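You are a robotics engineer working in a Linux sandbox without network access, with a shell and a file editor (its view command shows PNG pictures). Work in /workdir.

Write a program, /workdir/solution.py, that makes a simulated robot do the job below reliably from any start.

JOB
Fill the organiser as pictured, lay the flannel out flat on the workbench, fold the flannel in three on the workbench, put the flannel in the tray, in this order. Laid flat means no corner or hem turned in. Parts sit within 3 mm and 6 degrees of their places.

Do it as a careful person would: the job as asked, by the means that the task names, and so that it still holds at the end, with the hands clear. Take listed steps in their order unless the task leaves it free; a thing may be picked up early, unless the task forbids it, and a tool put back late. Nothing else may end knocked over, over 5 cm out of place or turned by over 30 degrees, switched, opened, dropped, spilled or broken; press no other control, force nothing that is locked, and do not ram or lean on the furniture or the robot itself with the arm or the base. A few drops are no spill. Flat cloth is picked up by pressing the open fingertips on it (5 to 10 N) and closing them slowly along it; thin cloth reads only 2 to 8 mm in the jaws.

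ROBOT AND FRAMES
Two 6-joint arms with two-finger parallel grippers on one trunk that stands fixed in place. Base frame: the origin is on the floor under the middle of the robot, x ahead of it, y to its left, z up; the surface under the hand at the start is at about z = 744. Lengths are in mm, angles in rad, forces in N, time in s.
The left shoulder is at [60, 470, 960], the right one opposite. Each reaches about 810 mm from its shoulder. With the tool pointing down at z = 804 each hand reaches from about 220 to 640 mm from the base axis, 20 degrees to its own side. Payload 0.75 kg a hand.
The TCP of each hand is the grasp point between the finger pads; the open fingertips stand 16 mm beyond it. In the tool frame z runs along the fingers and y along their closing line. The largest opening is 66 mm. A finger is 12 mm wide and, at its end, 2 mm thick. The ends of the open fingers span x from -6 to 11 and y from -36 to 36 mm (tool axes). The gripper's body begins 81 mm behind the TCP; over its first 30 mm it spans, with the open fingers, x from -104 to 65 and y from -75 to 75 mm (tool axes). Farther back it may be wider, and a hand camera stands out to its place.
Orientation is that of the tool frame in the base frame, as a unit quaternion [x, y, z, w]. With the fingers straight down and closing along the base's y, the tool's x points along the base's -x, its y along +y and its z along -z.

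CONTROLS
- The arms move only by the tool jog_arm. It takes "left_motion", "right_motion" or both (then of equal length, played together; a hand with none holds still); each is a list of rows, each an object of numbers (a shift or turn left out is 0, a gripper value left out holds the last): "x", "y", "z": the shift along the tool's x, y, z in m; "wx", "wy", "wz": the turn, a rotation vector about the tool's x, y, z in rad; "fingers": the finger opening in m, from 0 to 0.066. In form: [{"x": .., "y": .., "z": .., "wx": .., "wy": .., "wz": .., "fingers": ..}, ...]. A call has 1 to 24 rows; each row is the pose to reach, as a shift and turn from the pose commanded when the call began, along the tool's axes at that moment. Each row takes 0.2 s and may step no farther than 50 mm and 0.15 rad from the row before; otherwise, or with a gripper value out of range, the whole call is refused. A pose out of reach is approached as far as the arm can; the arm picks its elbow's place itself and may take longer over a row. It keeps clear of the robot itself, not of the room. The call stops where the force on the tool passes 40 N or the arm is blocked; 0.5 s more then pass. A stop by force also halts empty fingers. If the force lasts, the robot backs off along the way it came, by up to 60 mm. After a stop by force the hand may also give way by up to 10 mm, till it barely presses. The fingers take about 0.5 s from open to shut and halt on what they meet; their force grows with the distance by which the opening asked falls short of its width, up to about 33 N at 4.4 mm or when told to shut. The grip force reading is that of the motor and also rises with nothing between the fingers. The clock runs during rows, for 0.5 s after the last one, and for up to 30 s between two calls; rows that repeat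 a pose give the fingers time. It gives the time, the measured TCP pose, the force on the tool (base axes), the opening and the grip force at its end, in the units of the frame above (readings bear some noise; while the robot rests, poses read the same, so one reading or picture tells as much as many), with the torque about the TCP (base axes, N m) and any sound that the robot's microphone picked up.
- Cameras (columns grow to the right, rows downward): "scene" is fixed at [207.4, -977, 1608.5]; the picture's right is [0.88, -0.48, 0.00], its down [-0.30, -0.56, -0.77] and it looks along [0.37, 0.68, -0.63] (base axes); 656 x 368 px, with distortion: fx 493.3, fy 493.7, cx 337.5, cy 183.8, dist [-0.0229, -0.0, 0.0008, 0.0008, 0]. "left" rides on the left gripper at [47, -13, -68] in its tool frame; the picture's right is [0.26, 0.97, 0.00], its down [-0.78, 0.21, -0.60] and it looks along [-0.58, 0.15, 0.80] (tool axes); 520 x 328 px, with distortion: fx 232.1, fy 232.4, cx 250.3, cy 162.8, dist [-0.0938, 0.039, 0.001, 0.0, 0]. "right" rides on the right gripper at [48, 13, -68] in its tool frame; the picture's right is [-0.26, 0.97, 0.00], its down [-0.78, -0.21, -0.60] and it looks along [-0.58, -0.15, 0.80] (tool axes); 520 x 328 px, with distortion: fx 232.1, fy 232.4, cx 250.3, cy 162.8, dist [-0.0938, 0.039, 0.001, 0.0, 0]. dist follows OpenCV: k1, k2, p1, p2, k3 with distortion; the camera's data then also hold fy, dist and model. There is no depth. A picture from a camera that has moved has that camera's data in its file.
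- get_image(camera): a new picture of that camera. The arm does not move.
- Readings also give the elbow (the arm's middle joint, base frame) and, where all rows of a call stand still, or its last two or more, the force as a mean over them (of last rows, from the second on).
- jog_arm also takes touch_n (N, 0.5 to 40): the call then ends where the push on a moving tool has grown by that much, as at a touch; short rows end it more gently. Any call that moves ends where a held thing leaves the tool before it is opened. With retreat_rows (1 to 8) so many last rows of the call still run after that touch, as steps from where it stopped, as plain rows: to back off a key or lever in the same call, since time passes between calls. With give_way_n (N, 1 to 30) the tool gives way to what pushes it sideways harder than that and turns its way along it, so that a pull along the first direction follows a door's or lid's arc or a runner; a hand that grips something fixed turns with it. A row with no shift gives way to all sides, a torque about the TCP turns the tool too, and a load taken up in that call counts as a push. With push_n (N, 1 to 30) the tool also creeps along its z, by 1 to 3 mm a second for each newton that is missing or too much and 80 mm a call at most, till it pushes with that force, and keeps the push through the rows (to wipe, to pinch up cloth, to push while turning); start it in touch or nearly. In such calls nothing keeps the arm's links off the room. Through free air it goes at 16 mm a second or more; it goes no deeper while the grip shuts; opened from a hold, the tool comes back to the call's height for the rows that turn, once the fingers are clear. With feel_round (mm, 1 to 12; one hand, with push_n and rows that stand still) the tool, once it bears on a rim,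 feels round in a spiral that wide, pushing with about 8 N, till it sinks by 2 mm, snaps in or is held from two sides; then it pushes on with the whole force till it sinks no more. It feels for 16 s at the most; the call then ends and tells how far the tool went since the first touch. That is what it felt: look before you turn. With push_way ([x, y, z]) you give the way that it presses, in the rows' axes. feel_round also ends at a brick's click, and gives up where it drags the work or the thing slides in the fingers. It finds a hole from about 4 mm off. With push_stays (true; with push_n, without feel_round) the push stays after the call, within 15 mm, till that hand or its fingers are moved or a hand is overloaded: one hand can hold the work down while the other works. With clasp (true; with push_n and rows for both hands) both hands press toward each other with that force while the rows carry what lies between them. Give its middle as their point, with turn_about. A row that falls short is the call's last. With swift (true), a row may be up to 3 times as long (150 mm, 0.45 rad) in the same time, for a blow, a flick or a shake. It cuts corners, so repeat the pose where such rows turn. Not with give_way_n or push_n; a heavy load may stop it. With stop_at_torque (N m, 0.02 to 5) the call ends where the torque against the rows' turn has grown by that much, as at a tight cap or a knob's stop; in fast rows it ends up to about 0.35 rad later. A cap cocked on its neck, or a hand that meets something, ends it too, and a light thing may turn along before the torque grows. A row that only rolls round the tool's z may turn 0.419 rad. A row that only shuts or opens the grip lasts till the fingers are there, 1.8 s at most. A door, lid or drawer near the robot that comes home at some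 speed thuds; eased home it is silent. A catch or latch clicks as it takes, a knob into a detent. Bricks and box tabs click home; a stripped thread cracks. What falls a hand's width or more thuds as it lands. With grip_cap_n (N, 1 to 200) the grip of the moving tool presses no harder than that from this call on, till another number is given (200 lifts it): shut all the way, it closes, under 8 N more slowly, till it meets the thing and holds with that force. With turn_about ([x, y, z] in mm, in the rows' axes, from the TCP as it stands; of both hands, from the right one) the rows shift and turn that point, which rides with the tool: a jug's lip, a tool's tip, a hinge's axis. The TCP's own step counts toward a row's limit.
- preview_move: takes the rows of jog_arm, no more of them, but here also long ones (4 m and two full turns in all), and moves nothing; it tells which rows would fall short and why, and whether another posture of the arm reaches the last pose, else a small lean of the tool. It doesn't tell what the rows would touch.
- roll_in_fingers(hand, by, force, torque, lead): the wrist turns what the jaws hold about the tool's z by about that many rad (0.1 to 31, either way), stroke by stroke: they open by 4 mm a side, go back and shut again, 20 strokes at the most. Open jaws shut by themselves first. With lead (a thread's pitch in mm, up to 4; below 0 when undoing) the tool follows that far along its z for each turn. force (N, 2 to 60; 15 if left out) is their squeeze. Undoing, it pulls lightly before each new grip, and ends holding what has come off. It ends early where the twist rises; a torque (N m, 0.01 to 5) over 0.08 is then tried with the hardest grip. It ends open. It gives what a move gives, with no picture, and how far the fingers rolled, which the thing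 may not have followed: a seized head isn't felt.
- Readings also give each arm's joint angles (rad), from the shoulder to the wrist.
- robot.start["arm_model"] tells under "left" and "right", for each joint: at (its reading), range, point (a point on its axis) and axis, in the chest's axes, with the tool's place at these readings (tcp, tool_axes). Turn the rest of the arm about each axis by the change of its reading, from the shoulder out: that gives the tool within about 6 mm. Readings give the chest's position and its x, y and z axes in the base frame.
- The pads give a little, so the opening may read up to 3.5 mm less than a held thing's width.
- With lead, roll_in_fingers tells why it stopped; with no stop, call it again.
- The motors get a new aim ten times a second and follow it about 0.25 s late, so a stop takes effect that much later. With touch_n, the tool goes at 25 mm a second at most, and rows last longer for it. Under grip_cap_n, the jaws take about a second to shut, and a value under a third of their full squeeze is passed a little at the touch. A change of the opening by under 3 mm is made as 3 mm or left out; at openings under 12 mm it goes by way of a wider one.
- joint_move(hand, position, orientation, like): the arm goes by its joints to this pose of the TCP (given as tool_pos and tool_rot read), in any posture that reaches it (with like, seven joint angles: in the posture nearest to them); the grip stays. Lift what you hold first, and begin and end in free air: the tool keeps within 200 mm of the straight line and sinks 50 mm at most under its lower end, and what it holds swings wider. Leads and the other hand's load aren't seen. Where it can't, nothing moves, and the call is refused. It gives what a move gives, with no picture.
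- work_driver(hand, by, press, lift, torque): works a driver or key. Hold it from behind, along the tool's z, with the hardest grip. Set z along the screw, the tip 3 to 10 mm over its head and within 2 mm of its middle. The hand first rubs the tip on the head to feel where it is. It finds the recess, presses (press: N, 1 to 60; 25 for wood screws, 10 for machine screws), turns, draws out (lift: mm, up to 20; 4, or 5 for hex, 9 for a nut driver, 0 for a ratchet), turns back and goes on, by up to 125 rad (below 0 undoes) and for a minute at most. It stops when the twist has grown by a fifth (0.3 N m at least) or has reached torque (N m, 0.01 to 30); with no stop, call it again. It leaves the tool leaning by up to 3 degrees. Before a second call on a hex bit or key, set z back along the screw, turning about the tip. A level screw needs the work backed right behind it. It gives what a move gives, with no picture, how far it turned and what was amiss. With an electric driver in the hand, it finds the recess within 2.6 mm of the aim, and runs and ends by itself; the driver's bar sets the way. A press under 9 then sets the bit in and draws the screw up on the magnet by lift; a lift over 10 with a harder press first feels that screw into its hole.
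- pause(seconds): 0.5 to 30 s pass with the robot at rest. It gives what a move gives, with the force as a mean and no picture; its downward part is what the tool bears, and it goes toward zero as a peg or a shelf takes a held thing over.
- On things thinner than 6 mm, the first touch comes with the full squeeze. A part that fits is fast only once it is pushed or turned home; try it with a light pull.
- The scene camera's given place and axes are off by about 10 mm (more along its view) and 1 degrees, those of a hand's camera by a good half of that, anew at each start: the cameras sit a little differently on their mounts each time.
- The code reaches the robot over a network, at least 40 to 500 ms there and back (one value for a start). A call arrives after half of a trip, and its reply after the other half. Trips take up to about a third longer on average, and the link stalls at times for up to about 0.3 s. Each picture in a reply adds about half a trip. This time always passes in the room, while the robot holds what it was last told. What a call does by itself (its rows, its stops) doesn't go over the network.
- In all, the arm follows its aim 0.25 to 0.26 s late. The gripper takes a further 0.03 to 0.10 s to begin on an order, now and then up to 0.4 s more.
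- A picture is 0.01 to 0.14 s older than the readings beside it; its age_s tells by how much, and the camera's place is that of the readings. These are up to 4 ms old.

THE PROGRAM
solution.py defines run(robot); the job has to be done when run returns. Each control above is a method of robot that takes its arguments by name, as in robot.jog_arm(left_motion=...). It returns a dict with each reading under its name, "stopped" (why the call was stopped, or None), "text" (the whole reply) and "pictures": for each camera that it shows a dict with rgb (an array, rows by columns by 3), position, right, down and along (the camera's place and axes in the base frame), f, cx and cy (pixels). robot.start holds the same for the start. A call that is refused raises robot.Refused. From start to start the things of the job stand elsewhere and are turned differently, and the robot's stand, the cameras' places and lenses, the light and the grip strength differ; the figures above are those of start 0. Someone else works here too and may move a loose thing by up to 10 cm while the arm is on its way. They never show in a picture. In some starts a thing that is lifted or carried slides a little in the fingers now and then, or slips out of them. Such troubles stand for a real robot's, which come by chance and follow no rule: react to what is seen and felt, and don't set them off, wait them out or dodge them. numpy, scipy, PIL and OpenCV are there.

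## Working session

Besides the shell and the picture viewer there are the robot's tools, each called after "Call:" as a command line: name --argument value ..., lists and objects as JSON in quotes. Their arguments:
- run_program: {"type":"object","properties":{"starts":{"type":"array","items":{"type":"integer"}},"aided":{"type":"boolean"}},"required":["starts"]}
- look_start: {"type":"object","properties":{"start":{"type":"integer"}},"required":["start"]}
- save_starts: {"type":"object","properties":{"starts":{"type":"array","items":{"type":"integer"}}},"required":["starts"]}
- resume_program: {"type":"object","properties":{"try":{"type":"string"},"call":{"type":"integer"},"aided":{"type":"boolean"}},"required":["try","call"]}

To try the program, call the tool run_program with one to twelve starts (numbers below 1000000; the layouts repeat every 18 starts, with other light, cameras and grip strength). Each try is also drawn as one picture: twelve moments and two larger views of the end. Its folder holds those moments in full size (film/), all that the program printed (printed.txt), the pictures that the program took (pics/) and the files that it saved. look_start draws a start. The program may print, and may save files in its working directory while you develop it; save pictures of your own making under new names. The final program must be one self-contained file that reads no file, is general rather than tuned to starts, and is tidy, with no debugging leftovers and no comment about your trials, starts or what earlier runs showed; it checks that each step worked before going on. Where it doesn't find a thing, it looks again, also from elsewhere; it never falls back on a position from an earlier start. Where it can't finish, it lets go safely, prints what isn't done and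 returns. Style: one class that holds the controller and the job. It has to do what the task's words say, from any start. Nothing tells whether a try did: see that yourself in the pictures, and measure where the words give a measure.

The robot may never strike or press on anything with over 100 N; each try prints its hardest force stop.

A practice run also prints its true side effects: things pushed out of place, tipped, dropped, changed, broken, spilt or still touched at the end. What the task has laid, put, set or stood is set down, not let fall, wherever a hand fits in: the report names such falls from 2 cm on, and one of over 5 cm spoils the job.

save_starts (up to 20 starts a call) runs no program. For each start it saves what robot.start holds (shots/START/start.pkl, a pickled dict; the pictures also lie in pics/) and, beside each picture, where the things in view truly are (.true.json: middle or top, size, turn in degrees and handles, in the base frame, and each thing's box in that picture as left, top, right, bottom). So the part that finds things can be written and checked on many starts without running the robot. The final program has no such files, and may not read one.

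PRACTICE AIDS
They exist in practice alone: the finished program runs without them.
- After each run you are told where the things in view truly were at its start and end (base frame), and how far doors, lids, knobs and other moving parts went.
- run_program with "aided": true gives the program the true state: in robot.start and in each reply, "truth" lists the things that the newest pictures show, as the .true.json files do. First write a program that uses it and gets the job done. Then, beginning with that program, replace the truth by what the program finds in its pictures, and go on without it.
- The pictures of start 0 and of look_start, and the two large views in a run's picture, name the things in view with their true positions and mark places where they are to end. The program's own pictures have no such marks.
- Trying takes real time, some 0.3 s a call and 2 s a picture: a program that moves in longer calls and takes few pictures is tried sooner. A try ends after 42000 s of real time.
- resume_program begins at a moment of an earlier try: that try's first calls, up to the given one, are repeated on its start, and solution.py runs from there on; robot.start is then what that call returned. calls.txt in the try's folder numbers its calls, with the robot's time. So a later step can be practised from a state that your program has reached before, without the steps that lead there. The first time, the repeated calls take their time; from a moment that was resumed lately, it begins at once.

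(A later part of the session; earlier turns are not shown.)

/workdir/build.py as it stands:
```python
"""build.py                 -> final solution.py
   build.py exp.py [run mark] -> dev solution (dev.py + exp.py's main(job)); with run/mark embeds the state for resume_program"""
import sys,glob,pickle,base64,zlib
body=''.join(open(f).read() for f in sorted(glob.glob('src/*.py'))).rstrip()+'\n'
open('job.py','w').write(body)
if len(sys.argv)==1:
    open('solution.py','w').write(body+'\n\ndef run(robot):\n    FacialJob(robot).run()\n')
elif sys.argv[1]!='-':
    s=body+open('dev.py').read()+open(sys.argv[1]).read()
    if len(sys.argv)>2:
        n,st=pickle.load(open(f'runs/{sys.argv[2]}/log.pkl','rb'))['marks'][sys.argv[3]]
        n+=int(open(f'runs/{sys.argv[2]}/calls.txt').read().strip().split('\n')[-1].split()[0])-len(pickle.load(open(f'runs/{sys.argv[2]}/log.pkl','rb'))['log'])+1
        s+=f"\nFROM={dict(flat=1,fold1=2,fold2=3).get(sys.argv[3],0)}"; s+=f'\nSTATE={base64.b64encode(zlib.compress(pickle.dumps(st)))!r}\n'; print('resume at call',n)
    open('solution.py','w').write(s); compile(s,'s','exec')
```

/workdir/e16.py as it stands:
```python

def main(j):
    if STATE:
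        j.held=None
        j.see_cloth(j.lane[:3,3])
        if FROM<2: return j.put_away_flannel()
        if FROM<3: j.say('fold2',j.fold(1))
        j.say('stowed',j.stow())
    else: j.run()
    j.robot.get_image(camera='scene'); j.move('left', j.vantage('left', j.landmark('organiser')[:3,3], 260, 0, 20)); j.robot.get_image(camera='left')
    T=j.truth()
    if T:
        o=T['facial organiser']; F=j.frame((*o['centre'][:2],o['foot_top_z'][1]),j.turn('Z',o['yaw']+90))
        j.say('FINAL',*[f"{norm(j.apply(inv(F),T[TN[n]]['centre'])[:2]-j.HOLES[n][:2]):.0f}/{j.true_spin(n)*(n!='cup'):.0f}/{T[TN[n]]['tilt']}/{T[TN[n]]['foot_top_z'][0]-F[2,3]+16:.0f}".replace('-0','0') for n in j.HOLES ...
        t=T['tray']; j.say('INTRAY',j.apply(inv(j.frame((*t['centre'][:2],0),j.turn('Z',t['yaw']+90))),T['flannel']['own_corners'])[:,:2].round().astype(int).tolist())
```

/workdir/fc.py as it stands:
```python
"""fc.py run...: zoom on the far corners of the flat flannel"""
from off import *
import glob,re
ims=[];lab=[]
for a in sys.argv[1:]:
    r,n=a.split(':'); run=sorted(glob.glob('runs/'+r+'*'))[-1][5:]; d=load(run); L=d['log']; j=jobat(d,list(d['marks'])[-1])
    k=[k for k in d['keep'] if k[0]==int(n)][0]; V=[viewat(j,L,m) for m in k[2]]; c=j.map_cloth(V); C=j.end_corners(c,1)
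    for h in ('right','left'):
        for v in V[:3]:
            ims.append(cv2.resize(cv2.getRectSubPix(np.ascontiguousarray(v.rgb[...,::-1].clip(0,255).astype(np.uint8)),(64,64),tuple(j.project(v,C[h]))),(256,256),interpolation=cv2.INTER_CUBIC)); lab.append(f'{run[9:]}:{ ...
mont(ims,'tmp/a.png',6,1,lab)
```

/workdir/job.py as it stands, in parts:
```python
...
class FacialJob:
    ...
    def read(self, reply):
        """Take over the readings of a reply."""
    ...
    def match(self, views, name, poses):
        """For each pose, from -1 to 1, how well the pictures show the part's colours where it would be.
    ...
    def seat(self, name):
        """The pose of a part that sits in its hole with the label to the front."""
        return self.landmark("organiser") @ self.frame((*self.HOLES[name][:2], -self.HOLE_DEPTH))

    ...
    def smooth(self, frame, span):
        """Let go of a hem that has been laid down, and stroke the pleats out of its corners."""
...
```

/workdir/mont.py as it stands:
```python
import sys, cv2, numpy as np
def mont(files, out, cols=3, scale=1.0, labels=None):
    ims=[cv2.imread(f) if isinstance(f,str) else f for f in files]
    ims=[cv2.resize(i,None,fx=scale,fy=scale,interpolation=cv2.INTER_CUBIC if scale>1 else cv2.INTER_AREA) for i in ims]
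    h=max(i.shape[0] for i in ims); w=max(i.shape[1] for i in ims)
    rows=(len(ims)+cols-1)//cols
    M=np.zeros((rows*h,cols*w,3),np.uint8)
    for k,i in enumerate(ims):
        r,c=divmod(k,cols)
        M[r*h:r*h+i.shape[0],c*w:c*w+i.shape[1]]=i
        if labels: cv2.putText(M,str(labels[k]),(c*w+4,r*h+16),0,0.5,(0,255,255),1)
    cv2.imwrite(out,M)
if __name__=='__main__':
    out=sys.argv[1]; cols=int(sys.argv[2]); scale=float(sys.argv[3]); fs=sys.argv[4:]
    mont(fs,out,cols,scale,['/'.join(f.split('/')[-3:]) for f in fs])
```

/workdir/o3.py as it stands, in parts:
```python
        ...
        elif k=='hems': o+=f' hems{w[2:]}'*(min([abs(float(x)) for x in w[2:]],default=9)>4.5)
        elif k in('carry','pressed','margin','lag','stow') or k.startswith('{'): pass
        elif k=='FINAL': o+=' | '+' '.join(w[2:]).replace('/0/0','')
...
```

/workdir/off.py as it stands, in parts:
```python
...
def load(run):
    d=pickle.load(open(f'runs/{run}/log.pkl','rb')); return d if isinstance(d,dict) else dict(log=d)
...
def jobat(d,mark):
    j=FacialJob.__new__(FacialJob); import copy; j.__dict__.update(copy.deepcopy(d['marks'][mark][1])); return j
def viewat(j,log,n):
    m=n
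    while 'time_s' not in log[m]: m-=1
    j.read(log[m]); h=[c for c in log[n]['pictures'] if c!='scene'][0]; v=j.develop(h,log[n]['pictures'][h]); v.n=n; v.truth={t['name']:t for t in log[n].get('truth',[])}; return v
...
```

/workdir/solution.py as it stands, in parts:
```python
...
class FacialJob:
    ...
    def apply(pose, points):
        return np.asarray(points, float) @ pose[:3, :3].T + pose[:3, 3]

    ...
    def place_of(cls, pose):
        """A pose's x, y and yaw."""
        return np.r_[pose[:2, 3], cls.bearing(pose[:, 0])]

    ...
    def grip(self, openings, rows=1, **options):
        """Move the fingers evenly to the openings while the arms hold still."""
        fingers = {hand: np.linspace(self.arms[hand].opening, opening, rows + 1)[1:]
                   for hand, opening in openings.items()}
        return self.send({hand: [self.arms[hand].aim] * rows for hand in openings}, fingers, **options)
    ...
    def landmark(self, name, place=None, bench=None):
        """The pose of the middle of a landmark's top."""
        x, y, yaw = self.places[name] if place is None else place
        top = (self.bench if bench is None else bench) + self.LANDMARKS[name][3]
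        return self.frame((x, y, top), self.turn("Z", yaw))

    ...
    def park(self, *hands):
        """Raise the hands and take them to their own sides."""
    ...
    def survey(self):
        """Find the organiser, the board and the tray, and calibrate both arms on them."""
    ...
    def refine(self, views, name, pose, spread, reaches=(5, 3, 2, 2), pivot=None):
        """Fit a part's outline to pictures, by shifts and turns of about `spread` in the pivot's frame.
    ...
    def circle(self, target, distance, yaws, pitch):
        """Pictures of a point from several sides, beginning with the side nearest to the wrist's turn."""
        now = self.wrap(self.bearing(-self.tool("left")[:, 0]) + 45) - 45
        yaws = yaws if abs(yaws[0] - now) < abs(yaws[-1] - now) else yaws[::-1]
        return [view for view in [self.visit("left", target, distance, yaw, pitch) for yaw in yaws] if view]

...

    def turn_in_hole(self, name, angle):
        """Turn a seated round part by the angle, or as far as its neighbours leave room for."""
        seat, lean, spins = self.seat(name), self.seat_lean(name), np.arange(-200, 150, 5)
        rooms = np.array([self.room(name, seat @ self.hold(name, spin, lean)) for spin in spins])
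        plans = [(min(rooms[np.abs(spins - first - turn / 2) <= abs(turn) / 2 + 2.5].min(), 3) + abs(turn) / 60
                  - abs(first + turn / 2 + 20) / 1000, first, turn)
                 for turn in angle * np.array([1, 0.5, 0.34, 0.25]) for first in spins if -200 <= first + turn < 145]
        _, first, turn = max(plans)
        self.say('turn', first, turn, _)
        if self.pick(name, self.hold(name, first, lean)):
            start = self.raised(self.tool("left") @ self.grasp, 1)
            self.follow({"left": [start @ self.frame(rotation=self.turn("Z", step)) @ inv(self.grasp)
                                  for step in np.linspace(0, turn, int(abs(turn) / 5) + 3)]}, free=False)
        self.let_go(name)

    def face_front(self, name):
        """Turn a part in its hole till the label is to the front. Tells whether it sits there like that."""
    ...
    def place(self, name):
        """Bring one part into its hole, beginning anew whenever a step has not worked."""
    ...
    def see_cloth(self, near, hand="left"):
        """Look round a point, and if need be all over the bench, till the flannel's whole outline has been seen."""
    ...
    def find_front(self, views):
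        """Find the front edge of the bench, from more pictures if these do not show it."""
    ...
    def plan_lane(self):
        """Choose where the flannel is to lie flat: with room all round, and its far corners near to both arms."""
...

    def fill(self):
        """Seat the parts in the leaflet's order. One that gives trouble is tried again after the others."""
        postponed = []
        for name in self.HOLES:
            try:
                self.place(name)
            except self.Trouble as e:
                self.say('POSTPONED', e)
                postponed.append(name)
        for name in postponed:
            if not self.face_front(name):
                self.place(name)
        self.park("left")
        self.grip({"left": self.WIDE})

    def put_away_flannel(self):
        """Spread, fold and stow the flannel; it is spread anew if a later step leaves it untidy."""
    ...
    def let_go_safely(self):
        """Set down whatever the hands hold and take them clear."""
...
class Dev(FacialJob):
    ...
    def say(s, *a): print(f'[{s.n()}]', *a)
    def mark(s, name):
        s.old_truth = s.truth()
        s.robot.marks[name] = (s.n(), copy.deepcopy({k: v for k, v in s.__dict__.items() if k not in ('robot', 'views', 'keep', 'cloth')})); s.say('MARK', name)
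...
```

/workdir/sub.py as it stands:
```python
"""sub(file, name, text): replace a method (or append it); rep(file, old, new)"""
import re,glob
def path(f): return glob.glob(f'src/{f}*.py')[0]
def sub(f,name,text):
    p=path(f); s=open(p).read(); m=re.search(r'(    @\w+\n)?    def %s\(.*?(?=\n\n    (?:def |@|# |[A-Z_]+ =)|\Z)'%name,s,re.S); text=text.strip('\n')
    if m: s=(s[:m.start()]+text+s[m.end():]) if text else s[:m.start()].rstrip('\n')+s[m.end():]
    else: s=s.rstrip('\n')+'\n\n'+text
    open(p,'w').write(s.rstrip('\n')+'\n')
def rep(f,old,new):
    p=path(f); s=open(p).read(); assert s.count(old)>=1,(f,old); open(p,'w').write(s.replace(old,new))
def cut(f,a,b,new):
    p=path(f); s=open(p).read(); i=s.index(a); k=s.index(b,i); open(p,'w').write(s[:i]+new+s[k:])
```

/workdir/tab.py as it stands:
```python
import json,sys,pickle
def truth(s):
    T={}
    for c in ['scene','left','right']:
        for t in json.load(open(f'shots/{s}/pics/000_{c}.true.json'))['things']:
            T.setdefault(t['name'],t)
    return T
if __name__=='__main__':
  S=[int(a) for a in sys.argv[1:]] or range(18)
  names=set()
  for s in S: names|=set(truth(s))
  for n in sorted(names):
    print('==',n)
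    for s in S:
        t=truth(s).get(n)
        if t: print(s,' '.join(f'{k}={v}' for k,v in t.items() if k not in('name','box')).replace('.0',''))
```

```bash
cd /workdir && cat src/40*
```

```text
    # ------------------------------------------------------------------ calibration

    # Half length, half width, the heights of foot and top over the bench, and how far the foot is set in.
    LANDMARKS = {"organiser": (63.5, 103.5, 8.0, 34.0, 0.0), "board": (170.0, 120.0, 0.0, 8.0, 0.0),
                 "tray": (150.0, 105.0, 0.0, 18.5, 8.0), "leaflet": (96.5, 210.0, 0.0, 265.0, 0.0)}
    # The holes in the leaflet's order: x and y on the organiser's top, and the half width.
    HOLES = {"cleanser": (30, 66, 19.55), "toner": (30, 0, 17.7), "serum": (30, -66, 14.1),
             "clay pot": (-30, 66, 25.6), "cup": (-30, 0, 23.75), "eye balm": (-30, -66, 17.15)}
    HOLE_DEPTH = 16.0

    def landmark(self, name, place=None, bench=None):
        """The pose of the middle of a landmark's top."""
        x, y, yaw = self.places[name] if place is None else place
        top = (self.bench if bench is None else bench) + self.LANDMARKS[name][3]
        return self.frame((x, y, top), self.turn("Z", yaw))

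    def finger_edges(self, opening):
        rows = []
        for side in (-1, 1):
            half = 0.507 * opening
            rows += [(x, side * half, 16.7, 1, 0, 0, 0, -side, 0) for x in np.linspace(-0.5, 6.5, 8)]
            rows += [(-1.95 - 0.355 * d, side * (half - 0.05 + 0.0977 * d), 16.7 - d, -0.355, side * 0.0977, -1,
                      0, -side, 0) for d in np.linspace(3, 50, 16)]
            rows += [(7.92 + 0.203 * d, side * (half + 2.1 + 0.431 * d), 16.7 - d, 0.203, side * 0.431, -1,
                      1, 0, 0) for d in np.linspace(3, 42, 16)]
        return np.split(np.array(rows), 3, axis=1)

    def hole_edges(self, names, step=10):
        angles = np.radians(np.arange(step / 2, 360, step))
        outward = np.c_[np.cos(angles), np.sin(angles), 0 * angles]
        points, normals = [], []
        for name in names:
            x, y, half = self.HOLES[name]
            rim, out = outward, outward
            if name == "toner":
                rim = outward / np.abs(outward).max(1, keepdims=True)
                rim = rim[np.abs(rim).sum(1) < 1.9]
                out = np.trunc(rim * 1.001)
            points.append(rim * half + [x, y, 0])
            normals.append(out)
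        normals = np.concatenate(normals)
        return np.concatenate(points), np.cross([0, 0, 1], normals), normals

    def outline_edges(self, name, eye):
        """A landmark's outline as seen from a point in its frame: on each side its top or its foot."""
        half_x, half_y, foot, top, inset = self.LANDMARKS[name]
        half = np.array([half_x, half_y, 0])
        rows = []
        for out in np.array([(1, 0, 0), (0, 1, 0), (-1, 0, 0), (0, -1, 0)]):
            along = np.cross([0, 0, 1], out)
            foot_shows = (eye - half * out) @ out * (top - foot) > eye[2] * inset
            drop = foot_shows * ([0, 0, foot - top] - inset * out)
            rows += [np.r_[half * (out + share * along) + drop, along, out] for share in np.linspace(-0.85, 0.85, 28)]
        return np.split(np.array(rows), 3, axis=1)

    def likeness(self, view, name):
        """From -1 to 1, how much each pixel has a landmark's colour."""
        warmth = view.red - view.blue
        if name == "organiser":
            margins = [(warmth - 33) / 6, (-view.blue - 18) / 4]
        elif name == "board":
            margins = [(6 - warmth) / 6, (20 - view.blue) / 5, (12 - np.abs(view.red + 3)) / 4, (view.grey - 85) / 15,
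                       (185 - view.grey) / 10]
        else:
            margins = [np.maximum((8 - warmth) / 6, (70 - view.grey) / 10), (25 - view.blue) / 5,
                       (150 - view.grey) / 15]
        return np.clip(np.min(margins, axis=0), -1, 1)

    def search(self, views, name, guess, span, turns):
        """The best place near a guess for a rectangle of a landmark's colour, and the share of it that is seen."""
        step = 3.0
        half = np.array(self.LANDMARKS[name][:2])
        inner, outer = (tuple(2 * int((h + rim) / step) + 1 for h in half[::-1]) for rim in (0, 18))
        covers = [(part, self.parts[part], colour) for part in self.seated for colour in self.SHAPES[part]]
        images = [self.likeness(view, name) * self.uncovered(view, covers) * (self.hue(view, "flannel") < 0)
                  for view in views]
        best = (-np.inf, None, 0)
        for yaw in turns:
            pose = guess @ self.frame(rotation=self.turn("Z", yaw))
            points = self.grid(pose, half + span + 18, step)
            votes = np.clip(sum(self.sample(image, self.project(view, points))
                                for view, image in zip(views, images)), -1, 1)
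            inside, around = (cv2.boxFilter(votes, -1, size, normalize=False, borderType=cv2.BORDER_CONSTANT)
                              for size in (inner, outer))
            score = np.where(norm(points - guess[:3, 3], axis=-1) < span, inside - 2 * (around - inside), -np.inf)
            at = np.unravel_index(score.argmax(), score.shape)
            if score[at] > best[0]:
                best = (score[at], self.frame(points[at], pose[:3, :3]), inside[at] / np.prod(inner))
        return best[1:]

    def sight_fingers(self, view):
        """Measure where the camera sits on its hand, from the outlines of the fingers."""
        edges, mount = self.finger_edges(view.opening), self.arms[view.hand].mount
        normals = self.across(view, mount, *edges)[1]
        shifts = np.array(list(itertools.product(np.arange(-18, 18.1, 1.5), repeat=3)))
        pixels = self.project(view, edges[0] - shifts[:, None], mount)
        light = np.log(cv2.GaussianBlur(view.grey, (0, 0), 1.5) + 15)
        contrast = self.sample(light, pixels + 3 * normals) - self.sample(light, pixels - 3 * normals)
        guess = self.frame(shifts[contrast.clip(-0.7, 0.7).sum(1).argmax()]) @ mount
        camera, information, count, _ = self.fit_edges(view, view.grey, view.framed.astype(np.float32), guess,
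                                                       edges, (6, 4, 2, 2))
        if count > 50:
            self.note_sighting(view, "fingers", camera, information)

    def sight(self, view, name, span=70, turns=(-8, -4, 0, 4, 8)):
        """Measure a camera's pose relative to a landmark. Gives that pose and its information, or None."""
        pose, share = self.search([view], name, self.landmark(name), span, turns)
        if share < 0.35:
            return None
        camera = inv(pose) @ view.camera
        outside = -cv2.GaussianBlur(self.likeness(view, name), (0, 0), 1.0) * 20
        outline = self.outline_edges(name, camera[:3, 3])
        camera = self.fit_edges(view, outside, view.clear, camera, outline, (12, 8, 5))[0]
        if name == "organiser":
            wood = view.clear * (cv2.dilate(outside, np.ones((3, 3))) < 10)
            holes = self.hole_edges([part for part in self.HOLES if part not in self.seated])
            fit = self.fit_edges(view, view.grey, wood, camera, holes, (6, 4, 3, 2, 2))
        else:
            fit = self.fit_edges(view, view.grey, view.clear, camera, outline, (4, 3, 2, 2))
        camera, information, count, share = fit
        return (camera, information * (1 if name == "organiser" else 0.1)) if count > 55 and share > 0.6 else None

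    def note_sighting(self, view, name, camera, information):
        """Keep a measurement, allowing for the noise of the readings, and calibrate anew."""
        noise = np.diag(np.array([0.35, 0.35, 0.35, 0.002, 0.002, 0.002]) ** 2) * (0.2 if name == "fingers" else 1)
        weight = np.linalg.cholesky(inv(inv(information + 1e-6 * np.eye(6)) + noise)).T
        weight = weight @ np.kron(np.eye(2), camera[:3, :3])
        self.sightings.append(SimpleNamespace(hand=view.hand, q=view.q, name=name, camera=camera, weight=weight))
        self.calibrate()
        self.locate_view(view)

    def calibrate(self):
        """Fit the joint offsets, camera mounts, arm bases, bench height and landmarks to all sightings."""
        names = [name for name in self.places if any(s.name == name for s in self.sightings)]
        spread = np.r_[np.radians([1.2, 1.2, 1.5, 3, 3, 3]), [5] * 3, np.radians([0.5] * 3), [3] * 3,
                       np.radians([0.3] * 2)]
        known = np.concatenate([np.zeros(34), [self.bench]] + [self.places[name] for name in names])

        def unpack(x):
            x = x + known
            return dict(zip(self.HANDS, (x[:17], x[17:34]))), x[34], dict(zip(names, x[35:].reshape(-1, 3)))

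        def misfit(x):
            errors, bench, places = unpack(x)
            rows = []
            for s in self.sightings:
                camera = self.mount(s.hand, errors[s.hand])
                if s.name != "fingers":
                    landmark = self.landmark(s.name, places[s.name], bench)
                    camera = inv(landmark) @ self.tool(s.hand, s.q, errors[s.hand]) @ camera
                rows.append(s.weight @ self.untwist(inv(s.camera) @ camera))
            return np.concatenate(rows)

        start = np.concatenate([self.arms[hand].errors for hand in self.HANDS] + [np.zeros(len(known) - 34)])
        x, _ = self.solve(misfit, start, 3.0, np.r_[spread, spread, [15.0] * (len(known) - 34)])
        errors, self.bench, places = unpack(x)
        self.places.update(places)
        for hand in self.HANDS:
            self.arms[hand].errors = errors[hand]

    def discover(self, view, name):
        """Look for a landmark anywhere round the spot that a picture shows."""
        ray = self.rays(view, view.matrix[:2, 2])
        spot = view.camera[:3, 3] + ray * (self.bench - view.camera[2, 3]) / ray[2]
        pose, share = self.search([view], name, self.landmark(name, (*spot[:2], 0)), 330, range(-90, 90, 6))
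        for flip in (0, 180):
            self.places[name] = self.place_of(pose) + [0, 0, flip]
            sighting = self.sight(view, name, 20)
            if sighting:
                self.note_sighting(view, name, *sighting)
                return True
        del self.places[name]
        return False

    def study(self, view):
        """Use every landmark in a picture for the calibration."""
        for name in ("organiser", "tray"):
            sighting = view and name in self.places and self.sight(view, name)
            if sighting:
                self.note_sighting(view, name, *sighting)

    def visit(self, hand, target, distance, yaw, pitch):
        """Take a picture of a point from a given side; None if the arm cannot get there."""
        pose = self.vantage(hand, np.asarray(target, float), distance, yaw, pitch)
        if pose is None:
            return None
        self.move(hand, pose, speed=230)
        return self.look(hand)

    def find_landmark(self, hand, name):
        """Search the hand's side of the bench for a landmark."""
        for x, y, yaw in [(430, 330, 0), (430, 440, 0), (430, 200, 0), (480, 330, -70), (380, 380, 60), (430, 80, -30)]:
            side = self.SIDE[hand]
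            self.move(hand, self.frame((x, side * y, 1030), self.downward(side * yaw, 22)), speed=230)
            view = self.look(hand)
            self.sight_fingers(view)
            if self.discover(view, name):
                return view
        raise self.Trouble(f"the {name} was not found")

    def find_border(self, views, colour, near, length):
        """The pose of the straight border near a pose at which a colour begins, going along x; None if there is none."""
        step, best, border = 3, 0.2, None
        for yaw in np.arange(-36, 37, 1.5):
            pose = near @ self.frame(rotation=self.turn("Z", yaw))
            points = self.grid(pose, (170, 540), step)
            painted = self.paint(views, colour, points)
            before = -painted if colour == "bench" else self.paint(views, "bench", points)
            begins = np.minimum(np.roll(painted, -2, 0), np.roll(before, 2, 0)).clip(-0.1, 1)[2:-2]
            scores = cv2.GaussianBlur(cv2.blur(begins, (int(length / step), 1), borderType=cv2.BORDER_CONSTANT), (9, 5), 0)
            if scores.max() > best:
                best, border = scores.max(), self.frame(points[2:-2].reshape(-1, 3)[scores.argmax()], pose[:3, :3])
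        return border

    def find_leaflet(self, views):
        """Place the leaflet where its paper meets the bench, if it does anywhere behind the organiser."""
        half_x, half_y = self.LANDMARKS["leaflet"][:2]
        foot = self.find_border(views, "paper", self.landmark("organiser") @ self.frame((150, 0, -31)), 2 * half_y)
        if foot is not None:
            self.places["leaflet"] = self.place_of(foot @ self.frame((half_x, 0, 0)))

    def relocate(self, views, name, span=125, turn=30):
        """Take over a landmark's new place if the pictures show it off its known one. Tells whether they show it."""
        known = self.landmark(name)
        pose, share = self.search(views, name, known, span, range(-turn, turn + 1, 2)) if views else (known, 0)
        if share > 0.23 and norm(self.untwist(inv(known) @ pose) * [1, 1, 0, 0, 0, 80]) > 5:
            self.places[name] = self.place_of(pose)
        return share > 0.23

    def find_again(self, hand, name):
        """Look whether a landmark still stands where it did, and search farther afield if it is not there."""
        views = []
        for distance, yaws, span, turn in [(360, (90, 10), 125, 30), (520, (-50, 50), 330, 90)]:
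            views += filter(None, [self.visit(hand, self.landmark(name)[:3, 3], distance, -self.SIDE[hand] * yaw, 20)
                                   for yaw in yaws])
            if self.relocate(views, name, span, turn):
                return
        raise self.Trouble(f"the {name} was not found again")

    def park(self, *hands):
        """Raise the hands and take them to their own sides."""
        def route(hand):
            pose = self.tool(hand)
            return [self.raised(pose, max(self.bench + 170 - pose[2, 3], 0)),
                    self.frame((330, self.SIDE[hand] * 450, 1030), self.downward())]

        for _ in range(3):
            if not self.travel({hand: route(hand) for hand in hands}, speed=230):
                break

    def survey(self):
        """Find the organiser, the board and the tray, and calibrate both arms on them."""
        for hand in self.HANDS:
            self.sight_fingers(self.develop(hand, self.robot.start["pictures"][hand]))
        self.park(*self.HANDS)
        views = [self.find_landmark("left", "organiser")]
        self.find_leaflet(views)
        for side in [(260, 90, 20), (250, 0, 25), (330, 0, -15), (260, -80, 20), (260, -150, 20)]:
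            views.append(self.visit("left", self.landmark("organiser")[:3, 3], *side))
            self.study(views[-1])
        self.park("left")
        self.find_landmark("right", "tray")
        for name, side in [("tray", (360, -70, 20)), ("tray", (370, 10, -15)), ("tray", (350, 100, 15)),
                           ("organiser", (480, 50, -30)), ("organiser", (420, 90, -20))]:
            self.study(self.visit("right", self.landmark(name)[:3, 3], *side))
        self.park("right")
        views = [view for view in views if view]
        for view in views:
            self.locate_view(view)
        self.find_leaflet(views)
        self.places["board"] = np.r_[self.apply(self.landmark("organiser"), (-95, 0, 0))[:2], self.places["organiser"][2]]
        self.relocate(views, "board", 40, 10)
        return views
```

```bash
cd /workdir
grep -n "def match" -B1 -A22 src/50*; grep -n "def in_front" -A14 src/50*; grep -n "def sunk" -A4 src/50*; grep -n "def uncovered" -A10 src/50*
```

```text
68-
69:    def match(self, views, name, poses):
70-        """For each pose, from -1 to 1, how well the pictures show the part's colours where it would be.
71-
72-        Its other colours and its label's white count a little, as they may cover any spot.
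73-        """
74-        total, count = np.zeros((2, len(poses)))
75-        turns = poses[:, :3, :3].transpose(0, 2, 1)
76-        covers = [colour for colour in self.SHAPES[name] if colour != "mirror"] + ["white"] * (name in self.LABELS)
77-        for colour, weight, points, normals in self.skin(name):
78-            points, normals = points @ turns + poses[:, None, :3, 3], normals @ turns
79-            for view in views:
80-                if (name, colour) not in view.hues:
81-                    view.hues[name, colour] = view.clear * (0.2 + np.max(
82-                        [self.hue(view, other) - 0.7 * (other != colour) for other in covers], axis=0))
83-                facing = np.maximum((self.unit(view.camera[:3, 3] - points) * normals).sum(-1), 0)
84-                facing *= weight * (0.3 if colour == "white" else 1)
85-                total += (facing * self.sample(view.hues[name, colour], self.project(view, points))).sum(1)
86-                count += facing.sum(1)
87-        return total / count - 0.2
88-
89-    def support(self, points):
90-        """The height of the surface under points."""
91-        height = np.full(points.shape[:-1], self.bench)
170:    def in_front(self, view, name, pose):
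171-        """The sections of other parts that stand nearer to the camera than a part at this pose."""
172-        return [(other, place, colour) for other, place in self.parts.items() for colour in self.SHAPES[other]
173-                if other != name and norm((place - view.camera)[:2, 3]) < norm((pose - view.camera)[:2, 3])]
174-
175-    def outlines(self, view, name, pose):
176-        """A part's edges in a picture, as (colour inside, clear pixels, points in the part's frame, normals)."""
177-        eye = self.apply(inv(pose), view.camera[:3, 3])
178-        order = sorted(self.SHAPES[name].items(), key=lambda item: max(item[1][0][0] - eye[2], eye[2] - item[1][-1][0]))
179-        covers = self.in_front(view, name, pose)
180-        for colour, rings in order:
181-            clear = self.uncovered(view, covers)
182-            covers.append((name, pose, colour))
183-            corners = np.concatenate(self.hull(view, name, pose, colour, self.sunk(name)), axis=1)
184-            sides = np.roll(corners, -1, 0) - corners
167:    def sunk(self, name):
168-        return self.HOLE_DEPTH * (name in self.seated)
169-
170-    def in_front(self, view, name, pose):
171-        """The sections of other parts that stand nearer to the camera than a part at this pose."""
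159:    def uncovered(self, view, covers):
160-        """The clear pixels of a picture, less those of the given (name, pose, colour) sections."""
161-        hidden = np.zeros(view.clear.shape, np.uint8)
162-        for name, pose, colour in covers:
163-            pixels = self.hull(view, name, pose, colour, self.sunk(name))[1]
164-            cv2.fillConvexPoly(hidden, np.round(pixels).astype(np.int32), 1)
165-        return view.clear * (1 - cv2.dilate(hidden, np.ones((3, 3), np.uint8)))
166-
167-    def sunk(self, name):
168-        return self.HOLE_DEPTH * (name in self.seated)
169-
```

```bash
cd /workdir && cat > t37.py <<'EOF'
from off import *
import glob,re
for p in sorted(glob.glob('runs/049*')):
    run=p[5:]; d=load(run); j=jobat(d,'filled'); ns=[int(m) for m in re.findall(r'\[(\d+)\] seat',open(p+'/out.txt').read())]; o=[]
    for n in (ns[0],ns[-1]):
        V=[viewat(j,d['log'],m) for m in (n,n-2)]
        o.append([round(100*max(j.match([v],k,j.seat(k)[None])[0] for v in V)) for k in j.HOLES])
    print(run,*o)
EOF
python3 t37.py
```

```text
049_start101 [62, -13, -19, -74, -47, -20] [49, 49, 20, 16, 53, -51]
049_start109 [71, 0, -3, -80, -48, -20] [33, 54, 27, 26, 75, -51]
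049_start111 [49, -13, -17, -83, -57, -20] [26, 42, 16, 11, 55, -47]
049_start112 [54, -7, -4, -78, -50, -20] [23, 48, 13, 5, 58, -60]
049_start115 [77, -17, -18, -73, -50, -20] [-1, 57, 31, 22, 28, -42]
049_start116 [62, -3, -8, -73, -53, -20] [36, 53, 23, 26, 76, -48]
049_start118 [73, -3, -26, -76, -50, -20] [45, 44, 27, 28, 90, -42]
049_start120 [67, -15, -16, -79, -48, -20] [2, 50, 30, 28, 58, -43]
049_start124 [72, -9, -6, -77, -48, -20] [26, 55, 27, 29, 79, -43]
```

```bash
cd /workdir && sed -i 's/round(100\*max(j.match(\[v\],k,j.seat(k)\[None\])\[0\] for v in V))/round(100*j.refine(V,k,j.seat(k),(2,2,2,.01,.01,.02))[1])/' t37.py && python3 t37.py
```

```text
049_start101 [77, 19, 12, 24, 21, 28] [60, 55, 71, 66, 66, 59]
049_start109 [79, 28, 20, 23, 18, 25] [56, 55, 67, 69, 72, 70]
049_start111 [73, 20, 15, 24, 22, 27] [56, 65, 64, 52, 79, 68]
049_start112 [76, 26, 20, 23, 17, 26] [54, 53, 65, 70, 62, 55]
049_start115 [82, 25, 13, 26, 22, 24] [39, 57, 76, 65, 65, 62]
049_start116 [85, 21, 20, 20, 21, 23] [52, 63, 72, 62, 64, 61]
049_start118 [84, 22, 12, 25, 17, 26] [63, 63, 67, 69, 72, 69]
049_start120 [81, 32, 24, 23, 18, 24] [48, 57, 66, 68, 66, 67]
049_start124 [83, 25, 22, 22, 17, 25] [44, 63, 67, 68, 71, 67]
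```

```bash
cd /workdir && python3 - <<'EOF'
from sub import *
sub('90_run','fill','''    def fill(self):
        """Seat the parts in the leaflet's order, then see again to any that gave trouble or no longer shows in its hole."""
        postponed = []
        for name in self.HOLES:
            try:
                self.place(name)
            except self.Trouble as e:
                self.say('POSTPONED', e)
                postponed.append(name)
        for name in dict.fromkeys(postponed + self.vacant_holes()):
            if not self.face_front(name):
                self.place(name)
        self.park("left")
        self.grip({"left": self.WIDE})
''')
rep('60_fill','''    def turn_in_hole(self, name, angle):''','''    def vacant_holes(self):
        """Look at the organiser as a whole and give the parts whose outlines do not show in their holes."""
        front = self.places["organiser"][2]
        views = self.circle(self.apply(self.landmark("organiser"), (0, 0, 15)), 215, (front + 22, front - 22), -22)
        shares = {name: self.refine(views, name, self.seat(name), (2, 2, 2, 0.01, 0.01, 0.02))[1] for name in self.HOLES}
        self.say('shares', *[round(100 * s) for s in shares.values()])
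        return [name for name, share in shares.items() if share < 0.37]

    def turn_in_hole(self, name, angle):''')
sub('90_run','run','''    def work(self):
        views = self.survey()
        self.mark('surveyed')
        self.fill()
        self.done = 1
        self.mark('filled')
        self.find_front(views + self.see_cloth(self.apply(self.landmark("board"), (40, -290, 0))).views)
        self.plan_lane()
        self.say('lane', self.place_of(self.lane), 'front', self.place_of(self.front))
        self.mark('lane')
        self.put_away_flannel()

    def run(self):
        """Do the job. Whatever ends it early, say what is left undone and let go."""
        try:
            self.work()
        except Exception as trouble:
            self.say(traceback.format_exc())
            print(f"Not done: {'; '.join(self.STEPS[self.done:])} ({trouble}).")
            self.let_go_safely()
        else:
            print("The job is done.")
''')
s=open('build.py').read()
s=s.replace("import sys,glob,pickle,base64,zlib","import sys,glob,pickle,base64,zlib,re")
s=s.replace("""    open('solution.py','w').write(body+""","""    body=re.sub(r'(?m)^ *self\\.(say|st|mark|note_cloth)\\(.*\\n','',body).replace(' as e:',':')
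    open('solution.py','w').write(body+""")
open('build.py','w').write(s)
EOF
python3 build.py && python3 -c "import solution" && wc solution.py && awk 'length>120' solution.py | wc -l; python3 -m pyflakes solution.py; python3 - <<'EOF'
import re
s=open('/workdir/solution.py').read()
for n in re.findall(r'def (\w+)',s)+re.findall(r'\b[A-Z][A-Z_]{2,}\b',s):
    if len(re.findall(r'\b%s\b'%n,s))<2: print('unused',n)
EOF
python3 build.py e16.py; sed -i "s/elif k in('carry',/elif k=='short': o+=f' short{w[2]}'*(w[2]!='0')\n        elif k=='shares': o+=f' min{min(map(int,w[2:]))}'\n        elif k=='smoothed': o+='~'\n        elif k in('carry',/" o3.py
```

```text
  2077  14071 119780 solution.py
33
unused __init__
unused ZYX
unused INTER_CUBIC
unused BORDER_REPLICATE
unused INTER_AREA
unused RETR_EXTERNAL
unused CHAIN_APPROX_NONE
unused TM_CCORR
python3.13: No module named pyflakes
```

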